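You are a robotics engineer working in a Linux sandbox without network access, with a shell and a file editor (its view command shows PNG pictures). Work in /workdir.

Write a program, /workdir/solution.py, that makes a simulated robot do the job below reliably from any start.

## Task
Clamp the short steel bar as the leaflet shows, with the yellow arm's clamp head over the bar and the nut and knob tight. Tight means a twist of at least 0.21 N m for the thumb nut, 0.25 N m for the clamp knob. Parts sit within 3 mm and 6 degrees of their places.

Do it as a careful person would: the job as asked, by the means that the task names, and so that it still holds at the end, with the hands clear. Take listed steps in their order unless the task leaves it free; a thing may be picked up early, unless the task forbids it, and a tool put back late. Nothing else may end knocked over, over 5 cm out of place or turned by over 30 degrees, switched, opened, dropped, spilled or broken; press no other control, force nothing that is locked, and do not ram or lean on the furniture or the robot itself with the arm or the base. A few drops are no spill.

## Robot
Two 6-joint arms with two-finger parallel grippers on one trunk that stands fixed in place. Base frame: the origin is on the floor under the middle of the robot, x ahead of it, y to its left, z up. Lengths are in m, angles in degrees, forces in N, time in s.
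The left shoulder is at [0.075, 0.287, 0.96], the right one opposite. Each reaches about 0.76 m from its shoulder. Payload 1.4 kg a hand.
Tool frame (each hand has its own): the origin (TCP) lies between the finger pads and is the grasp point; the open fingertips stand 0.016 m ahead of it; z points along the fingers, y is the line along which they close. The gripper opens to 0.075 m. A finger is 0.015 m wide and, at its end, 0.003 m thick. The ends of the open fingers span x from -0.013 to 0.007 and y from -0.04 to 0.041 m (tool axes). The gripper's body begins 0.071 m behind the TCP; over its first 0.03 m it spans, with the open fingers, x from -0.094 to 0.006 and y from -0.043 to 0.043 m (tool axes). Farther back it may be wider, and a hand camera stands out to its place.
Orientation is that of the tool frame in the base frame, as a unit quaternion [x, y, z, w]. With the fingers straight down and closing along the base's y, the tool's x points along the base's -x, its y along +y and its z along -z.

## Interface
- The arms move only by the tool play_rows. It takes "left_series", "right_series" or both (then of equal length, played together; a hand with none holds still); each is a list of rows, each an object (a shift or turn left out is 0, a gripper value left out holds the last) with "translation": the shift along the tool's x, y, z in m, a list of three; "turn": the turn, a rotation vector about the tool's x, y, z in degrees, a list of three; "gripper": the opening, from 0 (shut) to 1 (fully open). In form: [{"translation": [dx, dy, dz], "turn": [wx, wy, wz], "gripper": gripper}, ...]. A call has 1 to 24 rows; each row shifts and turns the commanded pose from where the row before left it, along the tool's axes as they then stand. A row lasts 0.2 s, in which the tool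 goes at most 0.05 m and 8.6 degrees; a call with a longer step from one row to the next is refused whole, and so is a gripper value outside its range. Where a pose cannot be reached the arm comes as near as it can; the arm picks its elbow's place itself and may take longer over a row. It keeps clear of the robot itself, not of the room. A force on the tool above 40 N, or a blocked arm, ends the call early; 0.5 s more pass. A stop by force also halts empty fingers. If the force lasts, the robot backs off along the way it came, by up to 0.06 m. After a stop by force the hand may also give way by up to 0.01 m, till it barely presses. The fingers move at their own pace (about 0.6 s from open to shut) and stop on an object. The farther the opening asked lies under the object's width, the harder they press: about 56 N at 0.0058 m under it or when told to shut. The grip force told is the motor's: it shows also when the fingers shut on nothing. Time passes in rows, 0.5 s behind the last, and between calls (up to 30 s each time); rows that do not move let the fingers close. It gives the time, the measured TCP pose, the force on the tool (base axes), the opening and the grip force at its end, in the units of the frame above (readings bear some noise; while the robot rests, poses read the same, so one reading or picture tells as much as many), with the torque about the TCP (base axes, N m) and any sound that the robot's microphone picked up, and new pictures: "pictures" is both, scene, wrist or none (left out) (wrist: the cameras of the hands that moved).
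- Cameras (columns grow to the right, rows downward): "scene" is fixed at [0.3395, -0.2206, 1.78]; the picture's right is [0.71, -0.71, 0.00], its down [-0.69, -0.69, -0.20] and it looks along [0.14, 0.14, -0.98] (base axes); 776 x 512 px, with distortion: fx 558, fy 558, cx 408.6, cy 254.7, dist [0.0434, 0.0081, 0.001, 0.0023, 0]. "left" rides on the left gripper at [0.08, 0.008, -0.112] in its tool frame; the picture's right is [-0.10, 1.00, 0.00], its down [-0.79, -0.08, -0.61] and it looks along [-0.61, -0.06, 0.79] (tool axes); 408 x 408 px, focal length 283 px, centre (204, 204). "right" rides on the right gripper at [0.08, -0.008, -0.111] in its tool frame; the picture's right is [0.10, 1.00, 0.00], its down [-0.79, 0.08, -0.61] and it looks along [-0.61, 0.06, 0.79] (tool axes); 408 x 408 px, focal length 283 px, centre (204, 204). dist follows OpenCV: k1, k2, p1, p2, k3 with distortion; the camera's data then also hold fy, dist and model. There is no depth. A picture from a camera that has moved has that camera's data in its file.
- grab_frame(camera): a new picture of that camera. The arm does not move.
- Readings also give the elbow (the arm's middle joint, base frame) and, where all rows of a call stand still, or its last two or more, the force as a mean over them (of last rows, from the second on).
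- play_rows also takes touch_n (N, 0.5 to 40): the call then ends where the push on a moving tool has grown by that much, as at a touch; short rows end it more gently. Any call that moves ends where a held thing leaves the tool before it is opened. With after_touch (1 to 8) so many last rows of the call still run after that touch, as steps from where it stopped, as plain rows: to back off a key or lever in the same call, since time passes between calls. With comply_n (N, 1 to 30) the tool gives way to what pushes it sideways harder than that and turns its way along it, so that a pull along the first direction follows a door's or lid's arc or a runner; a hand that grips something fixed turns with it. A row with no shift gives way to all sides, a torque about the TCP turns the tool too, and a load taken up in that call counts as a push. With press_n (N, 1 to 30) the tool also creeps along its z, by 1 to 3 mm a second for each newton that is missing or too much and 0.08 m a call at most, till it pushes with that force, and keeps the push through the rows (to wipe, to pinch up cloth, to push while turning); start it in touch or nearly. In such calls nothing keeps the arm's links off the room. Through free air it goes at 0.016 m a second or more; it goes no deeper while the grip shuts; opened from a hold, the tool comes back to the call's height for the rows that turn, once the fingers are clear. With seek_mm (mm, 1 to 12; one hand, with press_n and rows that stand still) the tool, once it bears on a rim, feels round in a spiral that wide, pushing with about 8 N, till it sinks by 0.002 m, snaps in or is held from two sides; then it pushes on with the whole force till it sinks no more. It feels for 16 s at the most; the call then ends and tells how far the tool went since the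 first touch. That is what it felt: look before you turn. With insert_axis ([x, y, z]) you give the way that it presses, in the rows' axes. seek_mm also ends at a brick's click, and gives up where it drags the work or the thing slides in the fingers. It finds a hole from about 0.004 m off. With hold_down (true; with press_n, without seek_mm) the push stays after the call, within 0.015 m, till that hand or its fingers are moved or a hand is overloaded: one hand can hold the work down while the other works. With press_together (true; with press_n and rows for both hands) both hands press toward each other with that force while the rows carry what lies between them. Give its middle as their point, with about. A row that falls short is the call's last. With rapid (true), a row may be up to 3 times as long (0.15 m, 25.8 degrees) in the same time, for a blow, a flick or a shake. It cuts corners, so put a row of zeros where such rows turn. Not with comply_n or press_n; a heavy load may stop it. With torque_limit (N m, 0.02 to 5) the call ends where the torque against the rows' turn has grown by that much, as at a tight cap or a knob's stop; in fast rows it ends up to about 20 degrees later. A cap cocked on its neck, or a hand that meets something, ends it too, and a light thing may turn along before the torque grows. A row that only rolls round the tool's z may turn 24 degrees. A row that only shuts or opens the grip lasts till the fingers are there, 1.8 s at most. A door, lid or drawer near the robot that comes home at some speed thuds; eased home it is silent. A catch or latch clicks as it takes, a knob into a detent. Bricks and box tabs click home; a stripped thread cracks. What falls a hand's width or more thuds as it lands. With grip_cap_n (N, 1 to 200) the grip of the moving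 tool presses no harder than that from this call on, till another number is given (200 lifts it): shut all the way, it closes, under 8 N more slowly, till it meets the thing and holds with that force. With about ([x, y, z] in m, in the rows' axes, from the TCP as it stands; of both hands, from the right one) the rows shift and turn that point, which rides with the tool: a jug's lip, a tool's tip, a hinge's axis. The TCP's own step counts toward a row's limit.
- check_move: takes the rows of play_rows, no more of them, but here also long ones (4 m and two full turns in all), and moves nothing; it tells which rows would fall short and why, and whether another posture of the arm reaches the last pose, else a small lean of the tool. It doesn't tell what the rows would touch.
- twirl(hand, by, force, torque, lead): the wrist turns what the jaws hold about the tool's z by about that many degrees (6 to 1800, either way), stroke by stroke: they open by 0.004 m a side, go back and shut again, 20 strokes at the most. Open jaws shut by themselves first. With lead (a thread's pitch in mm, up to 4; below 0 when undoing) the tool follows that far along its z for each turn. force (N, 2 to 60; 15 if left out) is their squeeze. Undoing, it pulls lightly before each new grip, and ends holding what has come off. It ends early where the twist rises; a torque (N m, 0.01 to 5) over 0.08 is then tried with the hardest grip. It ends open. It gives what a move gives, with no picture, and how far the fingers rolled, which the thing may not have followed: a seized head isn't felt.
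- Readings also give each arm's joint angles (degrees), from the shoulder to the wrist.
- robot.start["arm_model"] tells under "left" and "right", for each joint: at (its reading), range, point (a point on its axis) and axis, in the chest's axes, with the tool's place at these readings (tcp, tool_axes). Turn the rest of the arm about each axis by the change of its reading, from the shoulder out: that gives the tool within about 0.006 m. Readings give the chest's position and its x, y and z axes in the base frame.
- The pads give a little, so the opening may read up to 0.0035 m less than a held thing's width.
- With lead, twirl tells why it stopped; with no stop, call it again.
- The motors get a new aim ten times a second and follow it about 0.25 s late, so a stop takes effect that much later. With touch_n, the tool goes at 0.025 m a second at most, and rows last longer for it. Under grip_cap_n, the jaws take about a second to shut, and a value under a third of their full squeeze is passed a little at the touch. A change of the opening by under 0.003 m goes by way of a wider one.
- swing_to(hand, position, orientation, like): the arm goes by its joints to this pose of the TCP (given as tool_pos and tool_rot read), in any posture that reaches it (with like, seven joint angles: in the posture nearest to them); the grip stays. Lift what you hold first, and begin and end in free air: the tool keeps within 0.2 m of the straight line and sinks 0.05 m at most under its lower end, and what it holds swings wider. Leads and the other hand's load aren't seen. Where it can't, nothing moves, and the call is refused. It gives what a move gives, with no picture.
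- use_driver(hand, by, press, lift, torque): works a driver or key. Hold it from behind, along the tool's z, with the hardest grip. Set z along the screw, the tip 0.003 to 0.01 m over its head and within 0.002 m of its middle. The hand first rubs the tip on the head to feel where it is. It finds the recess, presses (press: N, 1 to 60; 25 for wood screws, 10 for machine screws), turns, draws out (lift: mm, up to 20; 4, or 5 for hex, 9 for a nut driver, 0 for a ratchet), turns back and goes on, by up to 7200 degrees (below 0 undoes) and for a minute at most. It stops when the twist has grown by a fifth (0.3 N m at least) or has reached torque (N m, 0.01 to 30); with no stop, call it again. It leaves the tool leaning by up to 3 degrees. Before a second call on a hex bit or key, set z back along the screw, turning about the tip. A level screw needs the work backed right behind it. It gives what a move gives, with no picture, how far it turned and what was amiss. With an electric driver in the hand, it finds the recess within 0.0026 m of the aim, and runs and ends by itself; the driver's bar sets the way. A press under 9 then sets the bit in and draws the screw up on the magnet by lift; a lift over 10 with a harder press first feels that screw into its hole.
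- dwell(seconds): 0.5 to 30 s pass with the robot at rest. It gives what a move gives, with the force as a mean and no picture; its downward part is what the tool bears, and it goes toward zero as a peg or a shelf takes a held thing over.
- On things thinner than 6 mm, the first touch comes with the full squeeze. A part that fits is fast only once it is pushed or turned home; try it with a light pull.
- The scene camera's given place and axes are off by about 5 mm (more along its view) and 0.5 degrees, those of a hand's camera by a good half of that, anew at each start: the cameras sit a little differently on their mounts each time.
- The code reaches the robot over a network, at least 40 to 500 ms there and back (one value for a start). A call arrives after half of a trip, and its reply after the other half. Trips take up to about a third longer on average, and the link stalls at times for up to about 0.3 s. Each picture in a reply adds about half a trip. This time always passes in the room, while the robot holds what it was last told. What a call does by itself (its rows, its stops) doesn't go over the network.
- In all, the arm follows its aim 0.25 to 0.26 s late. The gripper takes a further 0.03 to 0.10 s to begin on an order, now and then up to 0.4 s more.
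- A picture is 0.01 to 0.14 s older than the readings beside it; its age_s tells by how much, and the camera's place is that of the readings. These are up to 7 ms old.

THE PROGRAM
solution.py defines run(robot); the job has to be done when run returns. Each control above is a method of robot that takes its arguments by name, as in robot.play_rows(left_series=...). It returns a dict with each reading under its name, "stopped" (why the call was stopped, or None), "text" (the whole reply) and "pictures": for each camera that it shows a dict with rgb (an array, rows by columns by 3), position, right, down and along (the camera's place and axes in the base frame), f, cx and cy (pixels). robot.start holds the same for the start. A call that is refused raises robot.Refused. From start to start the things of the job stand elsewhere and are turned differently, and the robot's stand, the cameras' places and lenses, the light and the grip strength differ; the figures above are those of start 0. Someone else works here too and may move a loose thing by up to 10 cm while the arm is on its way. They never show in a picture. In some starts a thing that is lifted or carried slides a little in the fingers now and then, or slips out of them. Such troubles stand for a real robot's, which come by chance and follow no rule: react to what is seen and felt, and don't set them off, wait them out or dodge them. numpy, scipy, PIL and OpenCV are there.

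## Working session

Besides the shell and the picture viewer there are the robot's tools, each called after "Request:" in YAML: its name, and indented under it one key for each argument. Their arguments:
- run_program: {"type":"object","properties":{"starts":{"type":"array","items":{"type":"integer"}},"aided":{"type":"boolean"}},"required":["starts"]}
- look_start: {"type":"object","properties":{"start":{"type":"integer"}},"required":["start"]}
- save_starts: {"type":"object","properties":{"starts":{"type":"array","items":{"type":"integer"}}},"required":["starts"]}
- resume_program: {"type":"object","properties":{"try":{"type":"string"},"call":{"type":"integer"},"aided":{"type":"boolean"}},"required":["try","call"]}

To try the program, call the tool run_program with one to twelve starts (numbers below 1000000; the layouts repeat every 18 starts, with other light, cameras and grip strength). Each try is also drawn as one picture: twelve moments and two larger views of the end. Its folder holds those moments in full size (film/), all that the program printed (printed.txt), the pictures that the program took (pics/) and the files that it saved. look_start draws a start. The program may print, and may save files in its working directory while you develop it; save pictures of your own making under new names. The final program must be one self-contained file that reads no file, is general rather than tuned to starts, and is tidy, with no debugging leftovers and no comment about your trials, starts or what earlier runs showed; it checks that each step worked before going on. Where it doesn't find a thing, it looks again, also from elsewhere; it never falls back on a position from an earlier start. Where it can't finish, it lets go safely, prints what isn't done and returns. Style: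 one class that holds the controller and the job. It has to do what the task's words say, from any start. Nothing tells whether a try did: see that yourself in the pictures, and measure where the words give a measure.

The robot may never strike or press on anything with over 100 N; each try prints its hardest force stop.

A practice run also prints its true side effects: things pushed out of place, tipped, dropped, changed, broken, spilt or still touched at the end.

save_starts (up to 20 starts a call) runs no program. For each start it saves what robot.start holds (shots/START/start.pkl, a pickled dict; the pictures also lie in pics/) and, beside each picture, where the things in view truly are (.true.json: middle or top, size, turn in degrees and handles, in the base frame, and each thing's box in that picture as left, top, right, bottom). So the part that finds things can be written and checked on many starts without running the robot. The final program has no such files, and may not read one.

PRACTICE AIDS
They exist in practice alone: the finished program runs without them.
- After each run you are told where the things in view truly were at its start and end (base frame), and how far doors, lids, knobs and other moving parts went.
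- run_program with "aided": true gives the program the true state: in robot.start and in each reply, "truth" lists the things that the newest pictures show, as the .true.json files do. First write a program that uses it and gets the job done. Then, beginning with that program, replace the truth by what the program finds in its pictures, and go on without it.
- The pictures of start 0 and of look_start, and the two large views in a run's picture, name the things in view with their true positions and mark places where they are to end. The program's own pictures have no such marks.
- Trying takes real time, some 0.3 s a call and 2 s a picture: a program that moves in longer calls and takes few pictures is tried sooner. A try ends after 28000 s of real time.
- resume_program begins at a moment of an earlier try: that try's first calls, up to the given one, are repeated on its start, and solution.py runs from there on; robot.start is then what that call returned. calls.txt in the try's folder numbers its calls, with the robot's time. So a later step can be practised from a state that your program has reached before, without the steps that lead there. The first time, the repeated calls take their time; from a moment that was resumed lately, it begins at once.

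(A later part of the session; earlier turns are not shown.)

Request:
run_program:
  starts: [303,304,305,306,307,308,309,310,311]
  aided: true

```text
start 303: the program ran to its end; ended at 200 s after 102 calls; force stops 0; side effects: none; picture: runs/043_start303/film.png
truly, at the start (base frame, m): vee block middle [0.238, 0.087, 0.755], turned 177.0 degrees; vee block middle [0.185, 0.246, 0.755], turned 83.0 degrees; end stop middle [0.37, 0.259, 0.753], turned 178.0 degrees; short steel bar middle [0.326, 0.148, 0.76], turned -45.0 degrees; index pin middle [0.601, -0.141, 0.767], turned -45.0 degrees; small ram middle [0.644, -0.184, 0.776], turned -45.0 degrees; thumb nut middle [0.555, -0.239, 0.748], turned 59.0 degrees; clamp knob middle [0.698, -0.056, 0.754], turned -174.0 degrees; small clamp arm middle [0.447, 0.108, 0.832], slid to 0.0 (shut 0.0, open 0.164); leaflet middle [0.706, 0.197, 0.873], turned -32.0 degrees
truly, at the end (base frame, m): vee block middle [0.238, 0.087, 0.755], turned 177.0 degrees; vee block middle [0.185, 0.246, 0.755], turned 83.0 degrees; end stop middle [0.426, -0.098, 0.765], turned 135.0 degrees; short steel bar middle [0.326, 0.148, 0.76], turned -45.0 degrees; index pin middle [0.601, -0.141, 0.767], turned -45.0 degrees; small ram middle [0.644, -0.184, 0.776], turned -45.0 degrees; thumb nut middle [0.414, -0.109, 0.793], turned 52.0 degrees; clamp knob middle [0.698, -0.056, 0.754], turned -174.0 degrees; shaft collar middle [0.12, 0.523, 0.748], turned -45.0 degrees; small clamp arm middle [0.447, 0.108, 0.832], slid to 0.0 (shut 0.0, open 0.164)
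truly, parts that move: small clamp arm slides from 0 (shut) to 164 (open) mm: 0 at the start, 0 to 0 on the way, 0 at the end; flat parts box right back ear turns from 90 (shut) to 0 (open) degrees: 0 at the start, 0 to 0 on the way, 0 at the end; flat parts box right lid wing turns from 90 (shut) to 0 (open) degrees: 0 at the start, 0 to 0 on the way, 0 at the end
The bar is clamped.

start 304: the program ran to its end; ended at 572 s after 260 calls; force stops 0; side effects: none; picture: runs/043_start304/film.png
truly, at the start (base frame, m): vee block middle [0.247, -0.155, 0.755], turned -80.0 degrees; end stop middle [0.324, -0.066, 0.753], turned 134.0 degrees; short steel bar middle [0.385, -0.176, 0.76], turned -90.0 degrees; index pin middle [0.375, -0.575, 0.767], turned -90.0 degrees; small ram middle [0.375, -0.635, 0.776], turned -90.0 degrees; thumb nut middle [0.485, -0.675, 0.748], turned -64.0 degrees; clamp knob middle [0.256, -0.638, 0.754], turned 145.0 degrees; small clamp arm middle [0.442, -0.29, 0.832], slid to 0.0 (shut 0.0, open 0.164); brass flange middle [0.325, 0.235, 0.749], turned -90.0 degrees; flat parts box right front ear middle [0.304, 0.358, 0.741], turned to -0.0 degrees (shut 90.0, open 0.0); flat parts box right side middle [0.387, 0.358, 0.741], turned to 0.0 degrees (shut 90.0, open 0.0); steel pinion middle [0.415, 0.225, 0.748], turned -90.0 degrees; flat parts box right back ear middle [0.469, 0.358, 0.741], turned to 0.0 degrees (shut 90.0, open 0.0); flat parts box front wall middle [0.305, 0.475, 0.741], turned to -0.0 degrees (shut 90.0, open 0.0); flat parts box wall top middle [0.281, 0.475, 0.741], turned to -0.0 degrees (shut 90.0, open 0.0); flat parts box inner wall middle [0.258, 0.475, 0.741], turned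 to 0.0 degrees (shut 90.0, open 0.0)
truly, at the end (base frame, m): vee block middle [0.247, -0.155, 0.755], turned -80.0 degrees; vee block middle [0.529, -0.123, 0.755], turned -118.0 degrees; end stop middle [0.281, -0.42, 0.765], turned -89.0 degrees; short steel bar middle [0.385, -0.176, 0.76], turned -90.0 degrees; index pin middle [0.375, -0.575, 0.767], turned -90.0 degrees; small ram middle [0.375, -0.635, 0.776], turned -90.0 degrees; thumb nut middle [0.641, -0.767, 0.747], turned 108.0 degrees; clamp knob middle [0.256, -0.638, 0.754], turned 145.0 degrees; small clamp arm middle [0.442, -0.292, 0.832], slid to 0.0016 (shut 0.0, open 0.164); flat parts box right front ear middle [0.304, 0.358, 0.741], turned to -0.0 degrees (shut 90.0, open 0.0); flat parts box inner wall middle [0.258, 0.475, 0.741], turned to 0.0 degrees (shut 90.0, open 0.0); flat parts box wall top middle [0.281, 0.475, 0.741], turned to -0.0 degrees (shut 90.0, open 0.0); flat parts box front wall middle [0.305, 0.475, 0.741], turned to -0.0 degrees (shut 90.0, open 0.0); flat parts box right side middle [0.387, 0.358, 0.741], turned to 0.0 degrees (shut 90.0, open 0.0); flat parts box middle [0.387, 0.475, 0.741], turned -90.0 degrees; flat parts box left front ear middle [0.304, 0.592, 0.741], turned to -0.0 degrees (shut 90.0, open 0.0)
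truly, parts that move: small clamp arm slides from 0 (shut) to 164 (open) mm: 0 at the start, 0 to 1.6 on the way, 1.6 at the end; flat parts box right front ear turns from 90 (shut) to 0 (open) degrees: -0 at the start, -0 to -0 on the way, -0 at the end; flat parts box right side turns from 90 (shut) to 0 (open) degrees: 0 at the start, 0 to 0 on the way, 0 at the end; flat parts box right back ear turns from 90 (shut) to 0 (open) degrees: 0 at the start, 0 to 0 on the way, 0 at the end; flat parts box front wall turns from 90 (shut) to 0 (open) degrees: -0 at the start, -0 to -0 on the way, -0 at the end; flat parts box wall top turns from 90 (shut) to 0 (open) degrees: -0 at the start, -0 to -0 on the way, -0 at the end; flat parts box inner wall turns from 90 (shut) to 0 (open) degrees: 0 at the start, 0 to 0 on the way, 0 at the end; flat parts box left front ear turns from 90 (shut) to 0 (open) degrees: -0 at the start, -0 to -0 on the way, -0 at the end
Stopped: no hand can take the thumb nut to its place. Not done: thumb nut tight.

start 305: the program ran to its end; ended at 676 s after 286 calls; force stops 0; side effects: none; picture: runs/043_start305/film.png
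truly, at the start (base frame, m): vee block middle [0.315, 0.377, 0.755], turned -90.0 degrees; vee block middle [0.237, 0.134, 0.755], turned -82.0 degrees; end stop middle [0.24, 0.229, 0.753], turned -34.0 degrees; short steel bar middle [0.361, 0.183, 0.76], turned -45.0 degrees; index pin middle [0.636, -0.106, 0.767], turned -45.0 degrees; small ram middle [0.679, -0.148, 0.776], turned -45.0 degrees; thumb nut middle [0.544, -0.213, 0.748], turned 137.0 degrees; clamp knob middle [0.724, -0.071, 0.754], turned 86.0 degrees; small clamp arm middle [0.483, 0.143, 0.832], slid to 0.0 (shut 0.0, open 0.164); leaflet middle [0.679, 0.231, 0.873], turned -52.0 degrees
truly, at the end (base frame, m): vee block middle [0.315, 0.377, 0.755], turned -90.0 degrees; vee block middle [0.237, 0.134, 0.755], turned -82.0 degrees; end stop middle [0.461, -0.062, 0.765], turned -45.0 degrees; short steel bar middle [0.361, 0.183, 0.76], turned -45.0 degrees; index pin middle [0.636, -0.106, 0.767], turned -45.0 degrees; small ram middle [0.679, -0.148, 0.776], turned -45.0 degrees; thumb nut middle [0.605, -0.298, 0.753], turned -3.0 degrees; clamp knob middle [0.724, -0.071, 0.754], turned 86.0 degrees; steel pinion middle [0.099, 0.488, 0.748], turned -45.0 degrees; shaft collar middle [0.155, 0.559, 0.748], turned -45.0 degrees; small clamp arm middle [0.483, 0.143, 0.832], slid to 0.0 (shut 0.0, open 0.164); flat parts box right back ear middle [0.043, 0.62, 0.741], turned to 0.0 degrees (shut 90.0, open 0.0); flat parts box right side middle [-0.015, 0.562, 0.741], turned to 0.0 degrees (shut 90.0, open 0.0); flat parts box right lid wing middle [0.093, 0.684, 0.741], turned to 0.0 degrees (shut 90.0, open 0.0)
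truly, parts that move: small clamp arm slides from 0 (shut) to 164 (open) mm: 0 at the start, 0 to 0 on the way, 0 at the end; flat parts box right side turns from 90 (shut) to 0 (open) degrees: 0 at the start, 0 to 0 on the way, 0 at the end; flat parts box right lid wing turns from 90 (shut) to 0 (open) degrees: 0 at the start, 0 to 0 on the way, 0 at the end; flat parts box right front ear turns from 90 (shut) to 0 (open) degrees: -0 at the start, -0 to -0 on the way, -0 at the end; flat parts box right back ear turns from 90 (shut) to 0 (open) degrees: 0 at the start, 0 to 0 on the way, 0 at the end
Stopped: the thumb nut is not in its place. Not done: thumb nut tight.

start 306: the program ran to its end; ended at 249 s after 106 calls; force stops 0; side effects: none; picture: runs/043_start306/film.png
truly, at the start (base frame, m): vee block middle [0.281, 0.017, 0.755], turned 48.0 degrees; vee block middle [0.231, 0.169, 0.755], turned -17.0 degrees; end stop middle [0.43, 0.236, 0.753], turned -115.0 degrees; short steel bar middle [0.361, 0.113, 0.76], turned -45.0 degrees; index pin middle [0.636, -0.177, 0.767], turned -45.0 degrees; small ram middle [0.679, -0.219, 0.776], turned -45.0 degrees; thumb nut middle [0.588, -0.274, 0.748], turned -10.0 degrees; clamp knob middle [0.67, -0.344, 0.754], turned -77.0 degrees; small clamp arm middle [0.483, 0.073, 0.832], slid to 0.0 (shut 0.0, open 0.164)
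truly, at the end (base frame, m): vee block middle [0.281, 0.017, 0.755], turned 48.0 degrees; vee block middle [0.231, 0.169, 0.755], turned -17.0 degrees; end stop middle [0.43, 0.236, 0.753], turned -115.0 degrees; short steel bar middle [0.361, 0.113, 0.76], turned -45.0 degrees; index pin middle [0.648, -0.121, 0.751], turned 9.0 degrees; small ram middle [0.678, -0.218, 0.776], turned -41.0 degrees; thumb nut middle [0.588, -0.274, 0.748], turned -10.0 degrees; clamp knob middle [0.67, -0.344, 0.754], turned -77.0 degrees; shaft collar middle [0.156, 0.488, 0.748], turned -45.0 degrees; flat parts box right back ear middle [0.043, 0.549, 0.741], turned to 0.0 degrees (shut 90.0, open 0.0); flat parts box right lid wing middle [0.093, 0.613, 0.741], turned to 0.0 degrees (shut 90.0, open 0.0); leaflet middle [0.236, 0.78, 0.873], turned -45.0 degrees
truly, parts that move: small clamp arm slides from 0 (shut) to 164 (open) mm: 0 at the start, 0 to 130.7 on the way, 130.7 at the end; flat parts box right back ear turns from 90 (shut) to 0 (open) degrees: 0 at the start, 0 to 0 on the way, 0 at the end; flat parts box right lid wing turns from 90 (shut) to 0 (open) degrees: 0 at the start, 0 to 0 on the way, 0 at the end
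Stopped: no hand can take the index pin to its place. Not done: index pin in.

start 307: the program ran to its end; ended at 114 s after 61 calls; force stops 0; side effects: none; picture: runs/043_start307/film.png
truly, at the start (base frame, m): vee block middle [0.329, 0.34, 0.755], turned -94.0 degrees; vee block middle [0.256, 0.147, 0.755], turned -67.0 degrees; end stop middle [0.206, 0.241, 0.753], turned 86.0 degrees; short steel bar middle [0.361, 0.183, 0.76], turned -45.0 degrees; index pin middle [0.636, -0.106, 0.767], turned -45.0 degrees; small ram middle [0.679, -0.148, 0.776], turned -45.0 degrees; thumb nut middle [0.534, -0.162, 0.748], turned -137.0 degrees; clamp knob middle [0.699, -0.012, 0.754], turned -61.0 degrees; small clamp arm middle [0.483, 0.143, 0.832], slid to 0.0 (shut 0.0, open 0.164); leaflet middle [0.608, 0.319, 0.873], turned -49.0 degrees; shaft collar middle [0.156, 0.559, 0.748], turned -45.0 degrees
truly, at the end (base frame, m): vee block middle [0.329, 0.34, 0.755], turned -94.0 degrees; vee block middle [0.256, 0.147, 0.755], turned -67.0 degrees; end stop middle [0.206, 0.241, 0.753], turned 86.0 degrees; short steel bar middle [0.361, 0.183, 0.76], turned -45.0 degrees; index pin middle [0.608, 0.085, 0.851], turned -35.0 degrees; small ram middle [0.679, -0.148, 0.776], turned -45.0 degrees; thumb nut middle [0.534, -0.162, 0.748], turned -137.0 degrees; clamp knob middle [0.699, -0.012, 0.754], turned -61.0 degrees; shaft collar middle [0.156, 0.559, 0.748], turned -45.0 degrees; leaflet middle [0.608, 0.319, 0.873], turned -49.0 degrees; flat parts box right back ear middle [0.043, 0.62, 0.741], turned to 0.0 degrees (shut 90.0, open 0.0); flat parts box right side middle [-0.015, 0.562, 0.741], turned to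 0.0 degrees (shut 90.0, open 0.0); flat parts box right lid wing middle [0.093, 0.684, 0.741], turned to 0.0 degrees (shut 90.0, open 0.0)
truly, parts that move: small clamp arm slides from 0 (shut) to 164 (open) mm: 0 at the start, 0 to 130.5 on the way, 130.4 at the end; flat parts box right back ear turns from 90 (shut) to 0 (open) degrees: 0 at the start, 0 to 0 on the way, 0 at the end; flat parts box right side turns from 90 (shut) to 0 (open) degrees: 0 at the start, 0 to 0 on the way, 0 at the end; flat parts box right lid wing turns from 90 (shut) to 0 (open) degrees: 0 at the start, 0 to 0 on the way, 0 at the end
The bar is clamped.

start 308: the program ran to its end; ended at 530 s after 218 calls; force stops 0; side effects: none; picture: runs/043_start308/film.png
truly, at the start (base frame, m): vee block middle [0.274, 0.261, 0.755], turned -25.0 degrees; vee block middle [0.2, 0.096, 0.755], turned -58.0 degrees; end stop middle [0.402, 0.253, 0.753], turned 70.0 degrees; short steel bar middle [0.326, 0.148, 0.76], turned -45.0 degrees; index pin middle [0.601, -0.141, 0.767], turned -45.0 degrees; small ram middle [0.644, -0.184, 0.776], turned -45.0 degrees; thumb nut middle [0.754, -0.2, 0.748], turned 24.0 degrees; clamp knob middle [0.531, -0.196, 0.754], turned 157.0 degrees; small clamp arm middle [0.447, 0.108, 0.832], slid to 0.0 (shut 0.0, open 0.164); leaflet middle [0.686, 0.31, 0.873], turned -41.0 degrees
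truly, at the end (base frame, m): vee block middle [0.519, -0.005, 0.767], turned -45.0 degrees; vee block middle [0.465, -0.059, 0.767], turned -45.0 degrees; end stop middle [0.402, 0.253, 0.753], turned 70.0 degrees; short steel bar middle [0.492, -0.031, 0.782], turned 135.0 degrees; index pin middle [0.601, -0.141, 0.767], turned -45.0 degrees; small ram middle [0.644, -0.184, 0.776], turned -45.0 degrees; thumb nut middle [0.754, -0.2, 0.748], turned 24.0 degrees; clamp knob middle [0.531, -0.196, 0.754], turned 157.0 degrees; shaft collar middle [0.12, 0.523, 0.748], turned -45.0 degrees; small clamp arm middle [0.447, 0.108, 0.832], slid to 0.0 (shut 0.0, open 0.164); flat parts box right back ear middle [0.007, 0.585, 0.741], turned to 0.0 degrees (shut 90.0, open 0.0); flat parts box right lid wing middle [0.057, 0.648, 0.741], turned to 0.0 degrees (shut 90.0, open 0.0); flat parts box right side middle [-0.05, 0.527, 0.741], turned to 0.0 degrees (shut 90.0, open 0.0)
truly, parts that move: small clamp arm slides from 0 (shut) to 164 (open) mm: 0 at the start, 0 to 0 on the way, 0 at the end; flat parts box right side turns from 90 (shut) to 0 (open) degrees: 0 at the start, 0 to 0 on the way, 0 at the end; flat parts box right lid wing turns from 90 (shut) to 0 (open) degrees: 0 at the start, 0 to 0 on the way, 0 at the end; flat parts box right back ear turns from 90 (shut) to 0 (open) degrees: 0 at the start, 0 to 0 on the way, 0 at the end
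Stopped: no hand can take the steel bar to its place. Not done: bar in the vees at the stop; clamp arm between its marks; ram in the clamp head.

start 309: the program ran to its end; ended at 350 s after 145 calls; force stops 0; side effects: none; picture: runs/043_start309/film.png
truly, at the start (base frame, m): vee block middle [0.254, 0.35, 0.755], turned -152.0 degrees; vee block middle [0.291, 0.25, 0.755], turned -9.0 degrees; end stop middle [0.376, 0.451, 0.753], turned 29.0 degrees; short steel bar middle [0.361, 0.325, 0.76], turned -45.0 degrees; index pin middle [0.636, 0.035, 0.767], turned -45.0 degrees; small ram middle [0.679, -0.007, 0.776], turned -45.0 degrees; thumb nut middle [0.58, -0.027, 0.748], turned -169.0 degrees; clamp knob middle [0.682, 0.098, 0.754], turned -167.0 degrees; small clamp arm middle [0.483, 0.285, 0.832], slid to 0.0 (shut 0.0, open 0.164); leaflet middle [0.595, 0.488, 0.873], turned -53.0 degrees
truly, at the end (base frame, m): vee block middle [0.553, 0.172, 0.767], turned -45.0 degrees; vee block middle [0.5, 0.118, 0.767], turned 135.0 degrees; end stop middle [0.376, 0.451, 0.753], turned 29.0 degrees; short steel bar middle [0.087, 0.603, 0.752], turned 134.0 degrees; index pin middle [0.636, 0.035, 0.767], turned -45.0 degrees; small ram middle [0.679, -0.007, 0.776], turned -45.0 degrees; thumb nut middle [0.58, -0.027, 0.748], turned -169.0 degrees; clamp knob middle [0.682, 0.098, 0.754], turned -167.0 degrees; small clamp arm middle [0.483, 0.285, 0.832], slid to 0.0 (shut 0.0, open 0.164); leaflet middle [0.595, 0.488, 0.873], turned -53.0 degrees; steel pinion middle [0.083, 0.646, 0.748], turned -45.0 degrees; brass flange middle [0.019, 0.578, 0.749], turned -49.0 degrees; shaft collar middle [0.156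, 0.7, 0.748], turned -45.0 degrees
truly, parts that move: small clamp arm slides from 0 (shut) to 164 (open) mm: 0 at the start, 0 to 0 on the way, 0 at the end; flat parts box right front ear turns from 90 (shut) to 0 (open) degrees: -0 at the start, -0 to -0 on the way, -0 at the end; flat parts box right side turns from 90 (shut) to 0 (open) degrees: 0 at the start, 0 to 0 on the way, 0 at the end
Stopped: no hand can take the steel bar to its place. Not done: bar in the vees at the stop; clamp arm between its marks; ram in the clamp head.

start 310: the program ran to its end; ended at 360 s after 170 calls; force stops 0; side effects: none; picture: runs/043_start310/film.png
truly, at the start (base frame, m): vee block middle [0.22, 0.052, 0.755], turned 3.0 degrees; vee block middle [0.263, 0.191, 0.755], turned 178.0 degrees; end stop middle [0.274, 0.31, 0.753], turned 168.0 degrees; short steel bar middle [0.326, 0.148, 0.76], turned -45.0 degrees; index pin middle [0.601, -0.141, 0.767], turned -45.0 degrees; small ram middle [0.643, -0.184, 0.776], turned -45.0 degrees; thumb nut middle [0.619, -0.263, 0.748], turned -63.0 degrees; clamp knob middle [0.665, -0.033, 0.754], turned -73.0 degrees; small clamp arm middle [0.447, 0.108, 0.832], slid to 0.0 (shut 0.0, open 0.164); leaflet middle [0.531, 0.299, 0.873], turned -48.0 degrees
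truly, at the end (base frame, m): vee block middle [0.22, 0.052, 0.755], turned 3.0 degrees; vee block middle [0.263, 0.191, 0.755], turned 178.0 degrees; end stop middle [0.274, 0.31, 0.753], turned 168.0 degrees; short steel bar middle [0.326, 0.148, 0.76], turned -45.0 degrees; index pin middle [0.601, -0.141, 0.767], turned -45.0 degrees; small ram middle [0.643, -0.184, 0.776], turned -45.0 degrees; thumb nut middle [0.619, -0.263, 0.748], turned -63.0 degrees; clamp knob middle [0.492, -0.032, 0.867], turned -132.0 degrees; leaflet middle [0.531, 0.299, 0.873], turned -48.0 degrees; flat parts box right back ear middle [0.008, 0.585, 0.741], turned to 0.0 degrees (shut 90.0, open 0.0); flat parts box right lid wing middle [0.057, 0.648, 0.741], turned to 0.0 degrees (shut 90.0, open 0.0); flat parts box right side middle [-0.05, 0.527, 0.741], turned to 0.0 degrees (shut 90.0, open 0.0)
truly, parts that move: small clamp arm slides from 0 (shut) to 164 (open) mm: 0 at the start, 0 to 130.8 on the way, 130.3 at the end; flat parts box right back ear turns from 90 (shut) to 0 (open) degrees: 0 at the start, 0 to 0 on the way, 0 at the end; flat parts box right lid wing turns from 90 (shut) to 0 (open) degrees: 0 at the start, 0 to 0 on the way, 0 at the end; flat parts box right side turns from 90 (shut) to 0 (open) degrees: 0 at the start, 0 to 0 on the way, 0 at the end
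The bar is clamped.

start 311: the program ran to its end; ended at 226 s after 105 calls; force stops 0; side effects: none; picture: runs/043_start311/film.png
truly, at the start (base frame, m): vee block middle [0.301, 0.201, 0.755], turned 26.0 degrees; vee block middle [0.195, 0.072, 0.755], turned 87.0 degrees; end stop middle [0.192, 0.186, 0.753], turned -61.0 degrees; short steel bar middle [0.326, 0.148, 0.76], turned -45.0 degrees; index pin middle [0.601, -0.141, 0.767], turned -45.0 degrees; small ram middle [0.644, -0.184, 0.776], turned -45.0 degrees; thumb nut middle [0.712, -0.224, 0.748], turned 102.0 degrees; clamp knob middle [0.506, -0.232, 0.754], turned 156.0 degrees; small clamp arm middle [0.447, 0.108, 0.832], slid to 0.0 (shut 0.0, open 0.164); leaflet middle [0.641, 0.237, 0.873], turned -37.0 degrees
truly, at the end (base frame, m): vee block middle [0.301, 0.201, 0.755], turned 26.0 degrees; vee block middle [0.195, 0.072, 0.755], turned 87.0 degrees; end stop middle [0.192, 0.186, 0.753], turned -61.0 degrees; short steel bar middle [0.326, 0.148, 0.76], turned -45.0 degrees; index pin middle [0.601, -0.141, 0.767], turned -45.0 degrees; small ram middle [0.644, -0.184, 0.776], turned -45.0 degrees; thumb nut middle [0.712, -0.224, 0.748], turned 102.0 degrees; clamp knob middle [0.491, -0.032, 0.867], turned 136.0 degrees; shaft collar middle [0.12, 0.523, 0.748], turned -45.0 degrees; flat parts box right lid wing middle [0.057, 0.648, 0.741], turned to 0.0 degrees (shut 90.0, open 0.0); flat parts box right side middle [-0.05, 0.527, 0.741], turned to 0.0 degrees (shut 90.0, open 0.0)
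truly, parts that move: small clamp arm slides from 0 (shut) to 164 (open) mm: 0 at the start, 0 to 131 on the way, 130.1 at the end; flat parts box right back ear turns from 90 (shut) to 0 (open) degrees: 0 at the start, 0 to 0 on the way, 0 at the end; flat parts box right lid wing turns from 90 (shut) to 0 (open) degrees: 0 at the start, 0 to 0 on the way, 0 at the end; flat parts box right side turns from 90 (shut) to 0 (open) degrees: 0 at the start, 0 to 0 on the way, 0 at the end
The bar is clamped.
```

```bash
cd /workdir; sed -n 283,560p src/e_job.py
```

```text
        known = self.surroundings(hand, (kind.solids, part.pose))
        seen = masks["any"] & ~silhouette(view, [([s for s in solids if s.colour in (kind.colour, "red", "yellow")], T)
                                                 for solids, T in known], 2)
        mask = masks[kind.colour] & seen
        if kind.colour == "steel":
            mask &= masks["bright"] | ~silhouette(view, known[:1], 4)
        mask = cv2.morphologyEx(mask.astype(np.uint8), cv2.MORPH_OPEN, np.ones((3, 3)))
        _, labels, stats, centres = cv2.connectedComponentsWithStats(mask)
        sides, guesses, fits = np.sort(kind.size), [], []
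        for label in 1 + np.argsort(-stats[1:, 4])[:12]:
            for level in (0, PLATE_TOP, STOP_TOP) if part.astray else (0,):
                point = on_level(view, camera, centres[label:label + 1], level + sides[0] / 2)[0]
                area = stats[label, 4] * (carry(inv(camera), point)[2] / view.f) ** 2
                if (0.3 * sides[0] * sides[1] < area < 2.2 * sides[1] * sides[2] and abs(point[0] + 50) < 510
                        and -260 < point[1] < 300 and self.floor(point) == level):
                    guesses += self.guesses(hand, part, labels == label, seen, point)
        for overlap, where in sorted(guesses, key=lambda g: -g[0])[:12 if part.astray else 3]:
            found = overlap > 0.4 and self.try_pose(hand, part, where, 12, 4, 0)
            if found and found.share / kind.contrast + found.cover.share + overlap > 1.7:
                found.evidence *= overlap
                fits.append(found)
        return sorted(fits, key=lambda f: -f.evidence)

    def guesses(self, hand, part, patch, seen, point):
        """The likeliest ways for a part to lie near a point, each with how well it then covers a patch of the picture."""
        view, camera, kind = self.view(hand), self.camera(hand), part.kind
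        centre, guesses = np.argwhere(patch).mean(0)[::-1], []
        rests = [shift(z=CRADLE)] * (part.name == "steel bar") + kind.rests
        for rest in rests if part.astray else rests[:1]:
            poses, overlaps = list(restings(kind, [rest], np.r_[point[:2], self.floor(point)], 15)), []
            for where in poses:
                shape = silhouette(view, [(kind.coloured, inv(camera) @ where)]) & seen
                if shape.any():
                    moments = cv2.moments(shape.view(np.uint8))
                    ends = np.array([centre, (moments["m10"] / moments["m00"], moments["m01"] / moments["m00"])])
                    where[:3, 3] += np.subtract(*on_level(view, camera, ends, point[2]))
                    shape = silhouette(view, [(kind.coloured, inv(camera) @ where)]) & seen
                overlaps.append((shape & patch).sum() / (shape | patch).sum())
            peaks = overlaps >= np.maximum(np.roll(overlaps, 1), np.roll(overlaps, -1))
            guesses += [(overlaps[i], poses[i]) for i in np.flatnonzero(peaks)]
        return guesses

    def scan(self, hand):
        """Looks over the whole picture: the fixture, loose parts that have been moved, and those still missing."""
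        if not self.sight_fixture(hand) and not hand.placed:
            return
        for part in self.parts:
            if part.pose is not None and not part.seated:
                cover = self.coverage(hand, part, inv(self.camera(hand)) @ part.pose)
                if (cover.clear > 0.6 and len(cover.rows) > 150 and cover.share < 0.35 and part.name != "ram"
                        and not self.track(hand, part, 8)):
                    self.lose(part, part.pose)
        held = [h.held.part for h in self.hands if h.held]
        for part in sorted(self.parts, key=lambda p: p.name != "holder"):
            fits = part.pose is None and not any(part is p for p in held) and self.spot(hand, part)
            if fits:
                self.accept(hand, part, fits[0])

    def look_at(self, point, distance, hands=None, skip=0, scan=True, bearing=None):
        """Brings a camera to where it sees a point, clear of the fingers, and scans the picture; gives that hand.

        It looks from above, or slantwise along a bearing."""
        ray, options = pose(Y * -18)[:3, 2], []
        for hand in hands or self.hands:
            slants = lattice(heading(point - self.shoulder(hand)[:3, 3]) + np.arange(-60, 61, 20), range(-20, 60, 10))
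            tools = np.array([pose(Z * yaw, point) @ pose(Y * (180 - lean)) @ pose(at=-distance * ray - hand.mount[:3, 3])
                              for yaw, lean in slants])
            costs = self.costs(hand, tools, 75, point, margin=25) + 0.5 * hand.parked
            if bearing is not None:
                costs += (wrapped(slants - (bearing, 30)) ** 2).sum(1) / 15 ** 2
            options += [(cost, hand, tool) for cost, tool in zip(costs, tools) if cost < np.inf]
        if options:
            _, hand, tool = sorted(options, key=lambda o: o[0])[min(skip, len(options) - 1)]
            self.travel(hand, tool, opening=75)
            self.scan(hand) if scan else self.sight_fixture(hand)
            return hand

    def identify(self, part):
        """Looks at a part that has fallen from three sides, and settles which way up it lies."""
        middle, views = carry(part.pose, part.kind.middle), []
        for turn in (-60, 0, 60):
            hand = self.look_at(middle, 200, scan=False, bearing=heading(middle - self.base()[:3, 3]) + turn)
            views.append([f for f in self.spot(hand, part) if norm(carry(f.where, part.kind.middle) - middle) < 40] if hand else [])

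        def votes(found):
            alike = [[f for f in fits if np.einsum("ij,nij->n", f.where[:3, :3], (found.where @ part.kind.turns)[:, :3, :3]).max() > 2.6]
                     for fits in views]
            return sum(same[0].evidence ** 3 / fits[0].evidence ** 2 for same, fits in zip(alike, views) if same), found.evidence

        if any(views):
            part.pose, part.last = max(sum(views, []), key=votes).where, None

    def search(self, part):
        """Looks round the bench till a part is found, first where it was seen last."""
        places = [np.array([x, y, 0]) for y in (0, -110, 120) for x in (-310, 200, -60)]
        if part.last is not None:
            places = [part.last] + sorted(places, key=lambda p: norm(p - part.last))
        for distance, skip in ((300, 0), (340, 3), (250, 8)):
            for place in places:
                if part.pose is not None:
                    return
                self.look_at(place, distance, skip=skip)
            part.astray |= part.pose is None
        if part.pose is None:
            raise Trouble(f"the {part.name} was not found")

    # ------------------------------------------------------------ planning

    def obstacles(self, hand, but=None):
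        other = self.other(hand)
        return [(BENCH, np.eye(4))] + self.bodies(but) + [(TRUNK, self.base())] + [(HAND, self.tool(other))] * other.parked

    def gaps(self, hand, tools, opening, but=None, load=None):
        """For each tool pose, how much room the hand and its load have."""
        balls = hand_balls(opening)
        if load is not None:
            balls = np.vstack([balls, np.c_[load, np.zeros(len(load))]])
        points = carry(tools, balls[:, :3])
        gaps = room(points, self.obstacles(hand, but)) - balls[:, 3]
        if but is not None:
            gaps = np.minimum(gaps, np.where(balls[:, 3] > 20, room(points, [but]) - balls[:, 3], 60))
        behind = (145 + 0.5 * points[..., 2] - points[..., 1]) * 0.9 - balls[:, 3]
        behind = np.where((points[..., 2] < 300) & (np.abs(points[..., 0] + 120) < 360), behind, 60)
        return gaps.min(1), behind.min(1)

    def costs(self, hand, tools, opening, target, but=None, rises=(0,), margin=0):
        """How awkward each tool pose is for work on a target; infinite where it is out of reach or has no room."""
        costs = 4 * (1 + tools[:, 2, 2]) + 3 * tools[:, 2, 1] ** 2
        for rise in rises:
            angles = angles_for(inv(self.shoulder(hand)) @ shift(z=rise) @ tools) - self.errors[hand.row]
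            slack = np.minimum(angles - RANGES[:, 0] - (0, 0, 14, 0, 0, 0), RANGES[:, 1] - angles)
            strain = (np.exp(-np.maximum(slack, 0) / (5, 5, 16, 4, 10, 10)) * (2, 2, 4, 1, 2, 1.5)).sum(1)
            costs += np.where(slack.min(1) > 0, (strain + 0.3 * (angles[:, 5] / 90) ** 2) / len(rises), np.inf)
            able = np.flatnonzero(costs < np.inf)
            if len(able):
                gaps, behind = self.gaps(hand, shift(z=rise) @ tools[able], opening, but)
                costs[able] += np.where(gaps > margin / 2 - 0.5, np.exp(-(gaps - margin) / 2.5) * 1.5, np.inf)
                costs[able] += np.maximum(15 + margin - behind, 0) / 10
                body = off_body(hand.shoulder @ frames(angles[able])[-1])
                costs[able] += np.where(body > 12, 6 * np.exp((10 - body) / 5), np.inf)
                sight = np.linspace(target, carry(shift(z=rise) @ tools[able], hand.mount[None, :3, 3])[:, 0], 8)
                costs[able] += 4 * (room(sight, [(TRUNK, self.base())]).min(0) < 12)
        for shunned in hand.shunned:
            apart = (tools - shunned)[:, :3] / (0.5, 0.5, 0.5, 40)
            costs += 6 * np.exp(-(apart ** 2).sum((1, 2)))
        return costs

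    def grasps(self, hand, part, where, slack, rises=(0, HOVER)):
        """The cost of each way of holding a part that lies at `where`, for each of the part's turns."""
        kind, tools = part.kind, where @ part.kind.tools
        widths, costs = np.array([[g.width] for g in kind.grips]), np.full(tools.shape[:2], np.inf)
        for width in np.unique(widths):
            level = (widths == width) & (tools[..., 2, 2] < -0.2) & (np.abs(tools[..., 2, 1]) < 0.3)
            costs[level] = self.costs(hand, tools[level], min(width + slack, 75), carry(where, kind.middle),
                                      (kind.solids, part.pose), rises)
        return costs

    @staticmethod
    def swept(costs, sweep):
        """The mean of costs over a clockwise stroke from each turn on."""
        return np.mean([np.roll(costs, k, 1) for k in range(1 + sweep // 10)], 0)

    def fits_at(self, part, where, margin):
        """Whether a part would lie clear of all else there."""
        others = self.bodies((part.kind.solids, part.pose))
        return room(carry(shift(z=margin + 1) @ where, part.kind.corners), others).min() > margin

    def plan(self, part, goal, sweep, slack):
        """The next move of a part: straight to its goal, or to a place where a better grip can be taken; or None."""
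        kind = part.kind
        here = np.array([self.grasps(hand, part, part.pose, slack) for hand in self.hands])
        there = 1.5 * np.array([self.swept(self.grasps(hand, part, goal, 10), sweep) for hand in self.hands])
        onward, toll = there.min(2), 25 if kind.colour in ("steel", "cherry") and not part.astray else 3
        if here.min() < np.inf and (here.min(2) + onward).min() > onward.min() + toll + 2:
            perches = self.perches(part, toll)
            for _ in range(3):
                for perch in perches:
                    perch.later = (perch.taking.min(2) + onward).min()
                onward = np.min([onward] + [perch.leaving.min(0) + perch.later for perch in perches], 0)
        costs = here.min(2) + onward
        best = np.unravel_index(costs.argmin(), costs.shape)
        if costs[best] == np.inf:
            return None
        move = Record(cost=costs[best], hand=self.hands[best[0]], grip=kind.grips[best[1]], slack=slack,
                      turn=kind.turns[here[best].argmin()], direct=there[best].min() <= onward[best])
        if move.direct:
            move.target = move.rest = goal @ kind.turns[there[best].argmin()]
        else:
            perch = min(perches, key=lambda p: p.leaving.min(0)[best] + p.later)
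            like = perch.likes[perch.leaving[:, best[0], best[1]].argmin(), best[1]]
            move.rest = perch.where @ kind.turns[perch.taking[best[0], like].argmin()]
            tilted = move.rest @ kind.grips[like].tool @ inv(move.grip.tool)
            move.target = shift(z=np.subtract(*(carry(T, kind.corners)[:, 2].min() for T in (move.rest, tilted)))) @ tilted
        return move

    def perches(self, part, toll):
        """Free places to set a part down on its way, with what it costs to take it there and to leave it there.

        It may be let go a little askew, by a hand that leans like one of its neighbouring grips."""
        kind, perches = part.kind, []
        index, skews = np.arange(len(kind.grips)), np.arange(-3, 4)[:, None]
        likes = index - index % len(LEANS) + (index + skews) % len(LEANS)
        for x, y in STAGING:
            for where in restings(kind, kind.rests if part.astray else kind.rests[:1], np.array([x, y, self.floor((x, y))]), 30):
                if self.fits_at(part, where, 12):
                    taking = np.array([self.grasps(hand, part, where, 22) for hand in self.hands])
                    height = np.ptp(carry(where, kind.corners)[:, 2]) / kind.size.min()
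                    leaving = 0.5 * taking.min(2)[:, likes].swapaxes(0, 1) + (0.2 * height * skews ** 2)[..., None]
                    perches.append(Record(where=where, taking=taking, likes=likes, leaving=leaving + toll + 0.3 * height ** 2))
        return perches

    # ------------------------------------------------------------ moving

    def play(self, hand, path, opening=None, picture=False, **options):
        """Sends the arm's aim through a list of joint angles, one to a row."""
        poses = frames([hand.aim, *path])[-1]
        rows = [row for A, B in zip(poses, poses[1:]) for row in rows_between(A, B)] + [{}] * picture
        if opening is not None:
            rows[0]["gripper"] = float(np.clip(opening / 75, 0, 1))
        hand.aim, hand.parked = path[-1], False
        for i in range(0, len(rows), 24):
            self.take(self.robot.play_rows(**{hand.name + "_series": rows[i:i + 24]}, **options,
                                           pictures="wrist" if picture and i + 24 >= len(rows) else "none"))
            if self.reply["stopped"] or "out of reach" in self.reply["text"]:
                self.anchor(hand)
                self.check_grip(hand)
                return False
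        return True

    def check_grip(self, hand, seen=True):
        held = hand.held
        if held and (not seen or abs(hand.opening - held.grip.width + 1.5) > 4):
            self.lose(held.part, self.load(hand))
            hand.held, held.part.astray = None, True
            self.jaws(hand, 75)
            raise Dropped(f"the {held.part.name} slipped out of the fingers")

    def anchor(self, hand):
        """Sets the arm's aim to where the arm is, after a call that has left the aim unknown."""
        T = hand.shoulder @ frames(hand.angles)[-1]
        hand.aim = hand.angles
        with suppress(self.robot.Refused):
            self.take(self.robot.swing_to(hand=hand.name, position=(T[:3, 3] / 1000).tolist(),
                                          orientation=Rotation.from_matrix(T[:3, :3]).as_quat().tolist()))

    def lead(self, hand, angles, force=0 * Z, torque=0 * Z):
        """The aim at which the soft arm, in this posture, carries its load and pushes with a force and a torque."""
        weight, back = hand.held.part.kind.weight if hand.held else 0, self.shoulder(hand)[:3, :3].T
        return angles + SOFTNESS * leverage(frames(angles), back @ (force + weight * Z), back @ torque)

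    def glide(self, hand, stops, pace, force=0 * Z, **options):
        """Moves through joint angles at so many mm a row at the most, easing in and out."""
        path = [hand.angles]
        for stop in stops:
            path += list(np.linspace(path[-1], stop, 2 + int(np.abs(stop - path[-1]).max() / 3))[1:])
        poses = frames(path)[-1]
        steps = np.array([twist_between(A, B) for A, B in zip(poses, poses[1:])])
        way = np.r_[0, np.cumsum(np.maximum(norm(steps[:, 3:], axis=1) / pace, norm(steps[:, :3], axis=1) / 7.5) + 1e-9)]
        count = int(way[-1] + 2) if way[-1] > 1 else 1
        speeds = np.minimum(1, np.minimum(np.arange(count) + 1, count - np.arange(count)) / 2)
        marks = np.r_[0, np.cumsum(speeds) / speeds.sum() * way[-1]]
        path = np.array([np.interp(marks, way, joint) for joint in np.array(path).T]).T
        drag, aims = np.zeros(6), []
        for before, angles in zip(path, path[1:]):
            drag = np.clip(drag + 3 * (angles - before) * FRICTION, -0.85 * FRICTION, 0.85 * FRICTION)
            aims.append(self.lead(hand, angles, force) + drag)
        hand.push = np.zeros(6)
        return self.play(hand, aims, **options)

    def line(self, hand, start, end):
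        """Joint angles along a straight way of the tool."""
        twist = twist_between(start, end)
        count = 1 + int(max(norm(twist[3:]) / 20, norm(twist[:3]) / 5))
        return [self.angles(hand, twisted(start, twist * (i + 1) / count)) for i in range(count)]

    def slide(self, hand, tool, pace=12, **options):
        return self.glide(hand, self.line(hand, self.tool(hand), tool), pace, **options)
```

```bash
cd /workdir; sed -n 560,828p src/e_job.py
```

```text
    def route(self, hand, tool, opening, least):
        """Joint angles to a pose, no higher than what is in the way asks for; a load may also go round in front of it."""
        start, shoulder = self.tool(hand), self.shoulder(hand)
        load = carry(self.mount(hand) @ hand.held.seen, hand.held.part.kind.corners) if hand.held else None
        heights = np.arange(max(least, min(start[2, 3], tool[2, 3], 280)), 381, 12)
        ends = [np.abs(heights - T[2, 3]).argmin() for T in (start, tool)]
        first, last = (np.array([self.angles(hand, shift(z=h - T[2, 3]) @ T) for h in heights]) for T in (start, tool))
        count = 3 + int(np.abs(last - first).max() / 2.5)
        direct = frames(np.linspace(first, last, count).reshape(-1, 6))[-1]
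        bow = np.sin(np.linspace(0, np.pi, count)).repeat(len(heights))[:, None, None] * (inv(shoulder) @ (shift(y=-1) - shift()))
        ways = []
        for aside in (0, 50, 100, 150) if hand.held else (0,):
            angles = np.clip(angles_for(direct + aside * bow), *RANGES.T)
            tools = shoulder @ frames(angles + self.errors[hand.row])[-1]
            gaps = np.min([*self.gaps(hand, tools, opening, load=load), off_body(hand.shoulder @ frames(angles)[-1])], 0)
            costs = tools[:, 2, 3] + 4 * np.maximum(24 - gaps, 0) ** 2 + aside / 10
            costs += 5 * np.maximum(-100 - tools[:, 1, 3], 0) * bool(hand.held)
            cost, levels = cheapest_way(costs.reshape(count, -1), *ends)
            ways.append((cost, levels, angles.reshape(count, -1, 6)[np.arange(count), levels]))
        _, levels, across = min(ways, key=lambda way: way[0])
        up, down = (self.line(hand, T, shift(z=heights[k] - T[2, 3]) @ T) for T, k in ((start, levels[0]), (tool, levels[-1])))
        return [*up, *across, *down[::-1], self.angles(hand, tool)]

    def travel(self, hand, tool, opening=None, parking=False):
        """Takes a hand over all that is in the way to a pose, slowly if it has a load; the other hand makes way first."""
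        other = self.other(hand)
        if not other.parked and not parking:
            self.park(other)
        least = 0 if hand.held else 90 if self.frame else 280
        stops = self.route(hand, tool, max(hand.opening, opening or 0), least)
        return self.glide(hand, stops, 15 if hand.held else 42, opening=opening, picture=not parking)

    def park(self, hand):
        self.travel(hand, self.tool(hand, np.array([25 * hand.side, -5, 85, 93, 0, 0])), parking=True)
        hand.parked = True

    def coax(self, hand, tool, force=0 * Z, **options):
        """One step toward a pose: a faint tremor, and more push for each joint that has stayed stuck."""
        before, target = hand.angles, self.angles(hand, tool)
        miss = target - before
        aim = self.lead(hand, target, force) + np.clip(0.5 * miss, -0.6 * FRICTION, 0.6 * FRICTION) + hand.push
        went = self.play(hand, [aim + 0.4 * FRICTION, aim - 0.3 * FRICTION, aim], **options)
        left = target - hand.angles
        stuck = np.abs(left - miss) < 0.3 * np.abs(miss)
        hand.push = np.clip(hand.push + 0.35 * left + stuck * 0.3 * FRICTION * np.tanh(left / 0.3),
                            -2 * FRICTION, 2 * FRICTION)
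        return went

    def settle(self, hand, tool, level=0.7, upright=1.5, tries=8):
        """Coaxes the sticky joints to a pose, to within so many mm on the level and upright."""
        for attempt in range(tries + 1):
            now = self.tool(hand)
            off = now[:3, 3] - tool[:3, 3]
            if norm(off[:2]) < level and abs(off[2]) < upright and norm(twist_between(now, tool)[:3]) < 1.2:
                return True
            if attempt == tries or not self.coax(hand, tool):
                return False

    def jaws(self, hand, opening, squeeze=200):
        self.take(self.robot.play_rows(**{hand.name + "_series": [{"gripper": float(np.clip(opening / 75, 0, 1))}]},
                                       pictures="none", grip_cap_n=squeeze))

    # ------------------------------------------------------------ picking

    def sight_load(self, hand):
        """Finds how the held part lies in the fingers."""
        self.check_grip(hand)
        held, view = hand.held, self.view(hand)
        pads, others = inv(self.mount(hand) @ held.taken) @ pose(at=PAD), self.surroundings(hand, load=False)
        same, slid = (fit(view, held.part.kind.solids, held.taken, spread(turn, move, pads), others,
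                          self.camera(hand)[2, :3], search)
                      for turn, move, search in (((0.5, 0.8, 0.5), 0.8, 0), ((1, 7, 1), (4, 0.5, 4), 5)))
        if same and slid and slid.merit > 1.25 * same.merit + 3 and slid.share > same.share:
            held.seen = held.taken = slid.pose
        elif same:
            held.seen = same.pose

    def approach(self, hand, part, hold, opening):
        """Brings the tool by sight to a pose in a loose part's frame; False if the part has moved or the way is barred."""
        planned = part.pose @ hold
        hand.shunned.append(planned)
        arrived = self.travel(hand, shift(z=HOVER) @ planned, opening)
        self.scan(hand)
        if not arrived:
            return False
        for height in (HOVER, 14, 0):
            if height < HOVER:
                self.slide(hand, shift(z=height + 3) @ part.pose @ hold)
                self.settle(hand, shift(z=height) @ part.pose @ hold, 2.5 if height else 1.2, 3 if height else 1.5)
                self.sight_fixture(hand)
            if (part.pose is not None and not self.track(hand, part, 6 if height == HOVER else 2)
                    and self.coverage(hand, part, inv(self.camera(hand)) @ part.pose).clear > 0.4):
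                self.lose(part, part.pose)
            blocked = height < HOVER and part.pose is not None and (self.tool(hand) - part.pose @ hold)[2, 3] > height + 8
            if blocked or part.pose is None or norm(twist_between(part.pose @ hold, planned) / np.repeat((15, 20), 3)) > 1:
                self.slide(hand, shift(z=HOVER - height) @ self.tool(hand))
                return False
        self.settle(hand, part.pose @ hold, 1.5, 1.5, tries=4)
        return True

    def pick(self, part, move):
        """Takes a part up as planned; False if that does not work out."""
        hand, pads = move.hand, pose(at=PAD)
        if not self.approach(hand, part, move.turn @ move.grip.tool, min(move.grip.width + move.slack, 75)):
            return False
        self.jaws(hand, 0)
        home = part.pose @ move.turn
        miss = twist_between(self.tool(hand) @ pads, home @ move.grip.tool @ pads) * (0, 1, 0, 1, 0, 1)
        taken = inv(self.mount(hand)) @ twisted(pads, miss) @ inv(move.grip.tool @ pads)
        hand.held, part.pose = Record(part=part, grip=move.grip, home=home, taken=taken, seen=taken), None
        return self.lift(hand)

    def lift(self, hand):
        """Raises the held part; lets go of it if something holds it down."""
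        angles, start = hand.angles, self.tool(hand)
        self.slide(hand, shift(z=HOVER) @ start, picture=True)
        self.sight_load(hand)
        if (self.tool(hand) - start)[2, 3] > HOVER / 3:
            return True
        self.play(hand, [angles] * 2)
        self.release(hand)
        return False

    def rake_plan(self, part):
        """The hand, its pose behind the part and the way that suit best for drawing a part out of a bad place."""
        kind, own = part.kind, (part.kind.solids, part.pose)
        corners, middle = carry(part.pose, kind.corners), carry(part.pose, kind.middle)
        shapes = lattice(range(-30, 31, 6), range(11, 66, 3), range(-105, 106, 15))
        slants = np.array([pose(Z * yaw) @ pose(Y * (180 - lean)) @ pose(Z * roll) @ shift(z=-15) for yaw, lean, roll in shapes])
        options = []
        for angle in range(0, 360, 10):
            back = pose(Z * angle)[:3, 0]
            spot = middle + back * (((corners - middle) @ back).max() + 10)
            tools = pose(Z * angle, (*spot[:2], corners[:, 2].max() + 3)) @ slants
            ways = list(takewhile(lambda way: self.fits_at(part, shift(*way) @ part.pose, 0.5), -np.outer((0, 30, 65), back)))
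            for hand in self.hands if len(ways) > 1 else []:
                costs = np.zeros(len(tools))
                for way in ways:
                    able = costs < np.inf
                    costs[able] = np.maximum(costs[able], self.costs(hand, shift(*way) @ tools[able], 0, middle, own, (-5, 18, HOVER), 4))
                    if way.any() and costs.min() < np.inf:
                        later = min(self.grasps(taker, part, shift(*way) @ part.pose, 22).min() for taker in self.hands)
                        total = costs + np.abs(shapes[:, 0]) / 15 + min(later, 50)
                        options.append(Record(cost=total.min(), hand=hand, way=way, tool=tools[total.argmin()]))
        if min((o.cost for o in options), default=np.inf) == np.inf:
            raise Trouble(f"no hand can take the {part.name} to its place")
        return min(options, key=lambda o: o.cost)

    def rake(self, part):
        """Hooks the shut fingers over a part's far edge and draws it along the bench."""
        plan = self.rake_plan(part)
        hand = plan.hand
        if self.approach(hand, part, inv(part.pose) @ plan.tool, 0):
            hooked = shift(z=-9) @ self.tool(hand)
            self.slide(hand, hooked, 2, force=-1.5 * Z)
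            self.slide(hand, shift(*plan.way) @ hooked, 5, force=-1 * Z)
            self.slide(hand, shift(z=HOVER) @ self.tool(hand))
            self.lose(part, shift(*plan.way) @ part.pose)
            part.astray = True

    # ------------------------------------------------------------ placing

    def load(self, hand):
        """Where the held part is."""
        return self.camera(hand) @ hand.held.seen

    def holding(self, hand, where):
        """The tool's pose that has the held part at `where`."""
        return where @ inv(self.mount(hand) @ hand.held.seen)

    def observe(self, hand):
        self.sight_fixture(hand)
        self.sight_load(hand)

    def poise(self, hand, where, level=0.6):
        """Brings the held part to a pose in free air near by, by sight."""
        off = (where - self.load(hand))[:3, 3]
        if norm(off) > 3:
            self.slide(hand, self.holding(hand, shift(z=1.5) @ where), 6)
        self.settle(hand, self.holding(hand, where), 1.5, 2)
        self.observe(hand)
        self.settle(hand, self.holding(hand, where), level, 1.5)

    def bring(self, hand, where):
        self.travel(hand, self.holding(hand, where))
        self.observe(hand)

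    def height(self, hand, goal):
        return (self.load(hand) - goal)[2, 3]

    def scrub(self, hand, goal, depth, steps, press):
        """Presses the held part down lightly and urges it this way and that; True once it has sunk to a depth."""
        for step in range(steps):
            off = (self.load(hand) - goal)[:3, 3]
            if off[2] < depth:
                return True
            aside = pose(Z * 137.5 * step)[:3, 0] * 0.3 * step
            way = (aside - off) * (1, 1, 0)
            self.coax(hand, self.holding(hand, shift(*aside[:2], off[2] - 1) @ goal),
                      (0.5 + 0.15 * step) * way / max(norm(way), 1) - (press + 0.2 * step) * Z)
        return self.height(hand, goal) < depth

    def hops(self, hand, goal):
        """The goal, and poses beside it where it may truly lie."""
        sight = pose(Z * heading((goal - self.camera(hand))[:3, 3]))
        return [shift(*carry(sight, (*hop, 0))) @ goal for hop in HOPS]

    def sink(self, hand, goal, mouth):
        """Lowers the held part into a close fit that begins so far above its goal; gives the goal as it was felt."""
        for hop, aim in enumerate(self.hops(hand, goal)):
            if hop:
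                self.slide(hand, shift(z=5) @ self.tool(hand), 4)
                self.poise(hand, shift(z=mouth + 3) @ aim)
            self.slide(hand, self.holding(hand, shift(z=mouth - 5) @ aim), 2, force=-0.5 * Z)
            if self.scrub(hand, aim, mouth - 2.4, 6, 2):
                self.bear(hand, shift(*(self.load(hand) - goal)[:2, 3], max(mouth - 7, 0)) @ goal)
                if self.height(hand, goal) < mouth - 2.2:
                    return shift(*(self.load(hand) - goal)[:2, 3]) @ goal
        raise Stuck(f"the {hand.held.part.name} does not go in")

    def bear(self, hand, goal):
        """Takes the held part the last of the way down."""
        self.slide(hand, self.holding(hand, shift(z=-2) @ goal), 3, force=-0.5 * Z)
        for push in (1, 2, 3, 4):
            if self.height(hand, goal) > 1:
                self.coax(hand, self.holding(hand, goal), -push * Z)
        self.observe(hand)

    def set_down(self, hand, goal):
        self.bring(hand, shift(z=22) @ goal)
        self.poise(hand, shift(z=4) @ goal, 1)
        self.bear(hand, goal)

    def insert(self, hand, goal, mouths, short=0):
        """Takes the held part through the mouths of its fits to its goal, or to so many mm short of it."""
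        self.bring(hand, shift(z=mouths[0] + 22) @ goal)
        self.poise(hand, shift(z=mouths[0] + 3) @ goal)
        for mouth in mouths:
            goal = self.sink(hand, goal, mouth)
        for _ in range(3):
            if self.height(hand, goal) < short + 2.3:
                return
            self.bear(hand, goal)
        raise Stuck(f"the {hand.held.part.name} does not go home")

    def lay_bar(self, hand, goal):
        """Brings the bar down beside the end stop, then along to it, and into the vees."""
        self.bring(hand, shift(0, 6, 30) @ goal)
        self.poise(hand, shift(0, 6, 4) @ goal, 1)
        self.poise(hand, shift(z=3) @ goal)
        self.bear(hand, goal)

    def put_back(self, hand):
        """Sets the held part down where it was taken from."""
        held, holder = hand.held, self.part("holder")
        if not self.lift(hand):
            return
        if holder.pose is not None and room(held.home[None, :3, 3] + 5 * Z, [(holder.kind.solids, holder.pose)])[0] < 0:
            with suppress(Stuck):
                self.insert(hand, held.home, [32 - held.home[2, 3]])
        else:
            self.set_down(hand, held.home)
        self.release(hand)

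    def sits(self, hand, part, goal):
        """Whether the hand's picture shows a part at its goal."""
        middle, part.pose = pose(at=part.kind.middle), goal
        found = self.sight(hand, part.kind.solids, goal, spread(3, 2, middle), 3)
```

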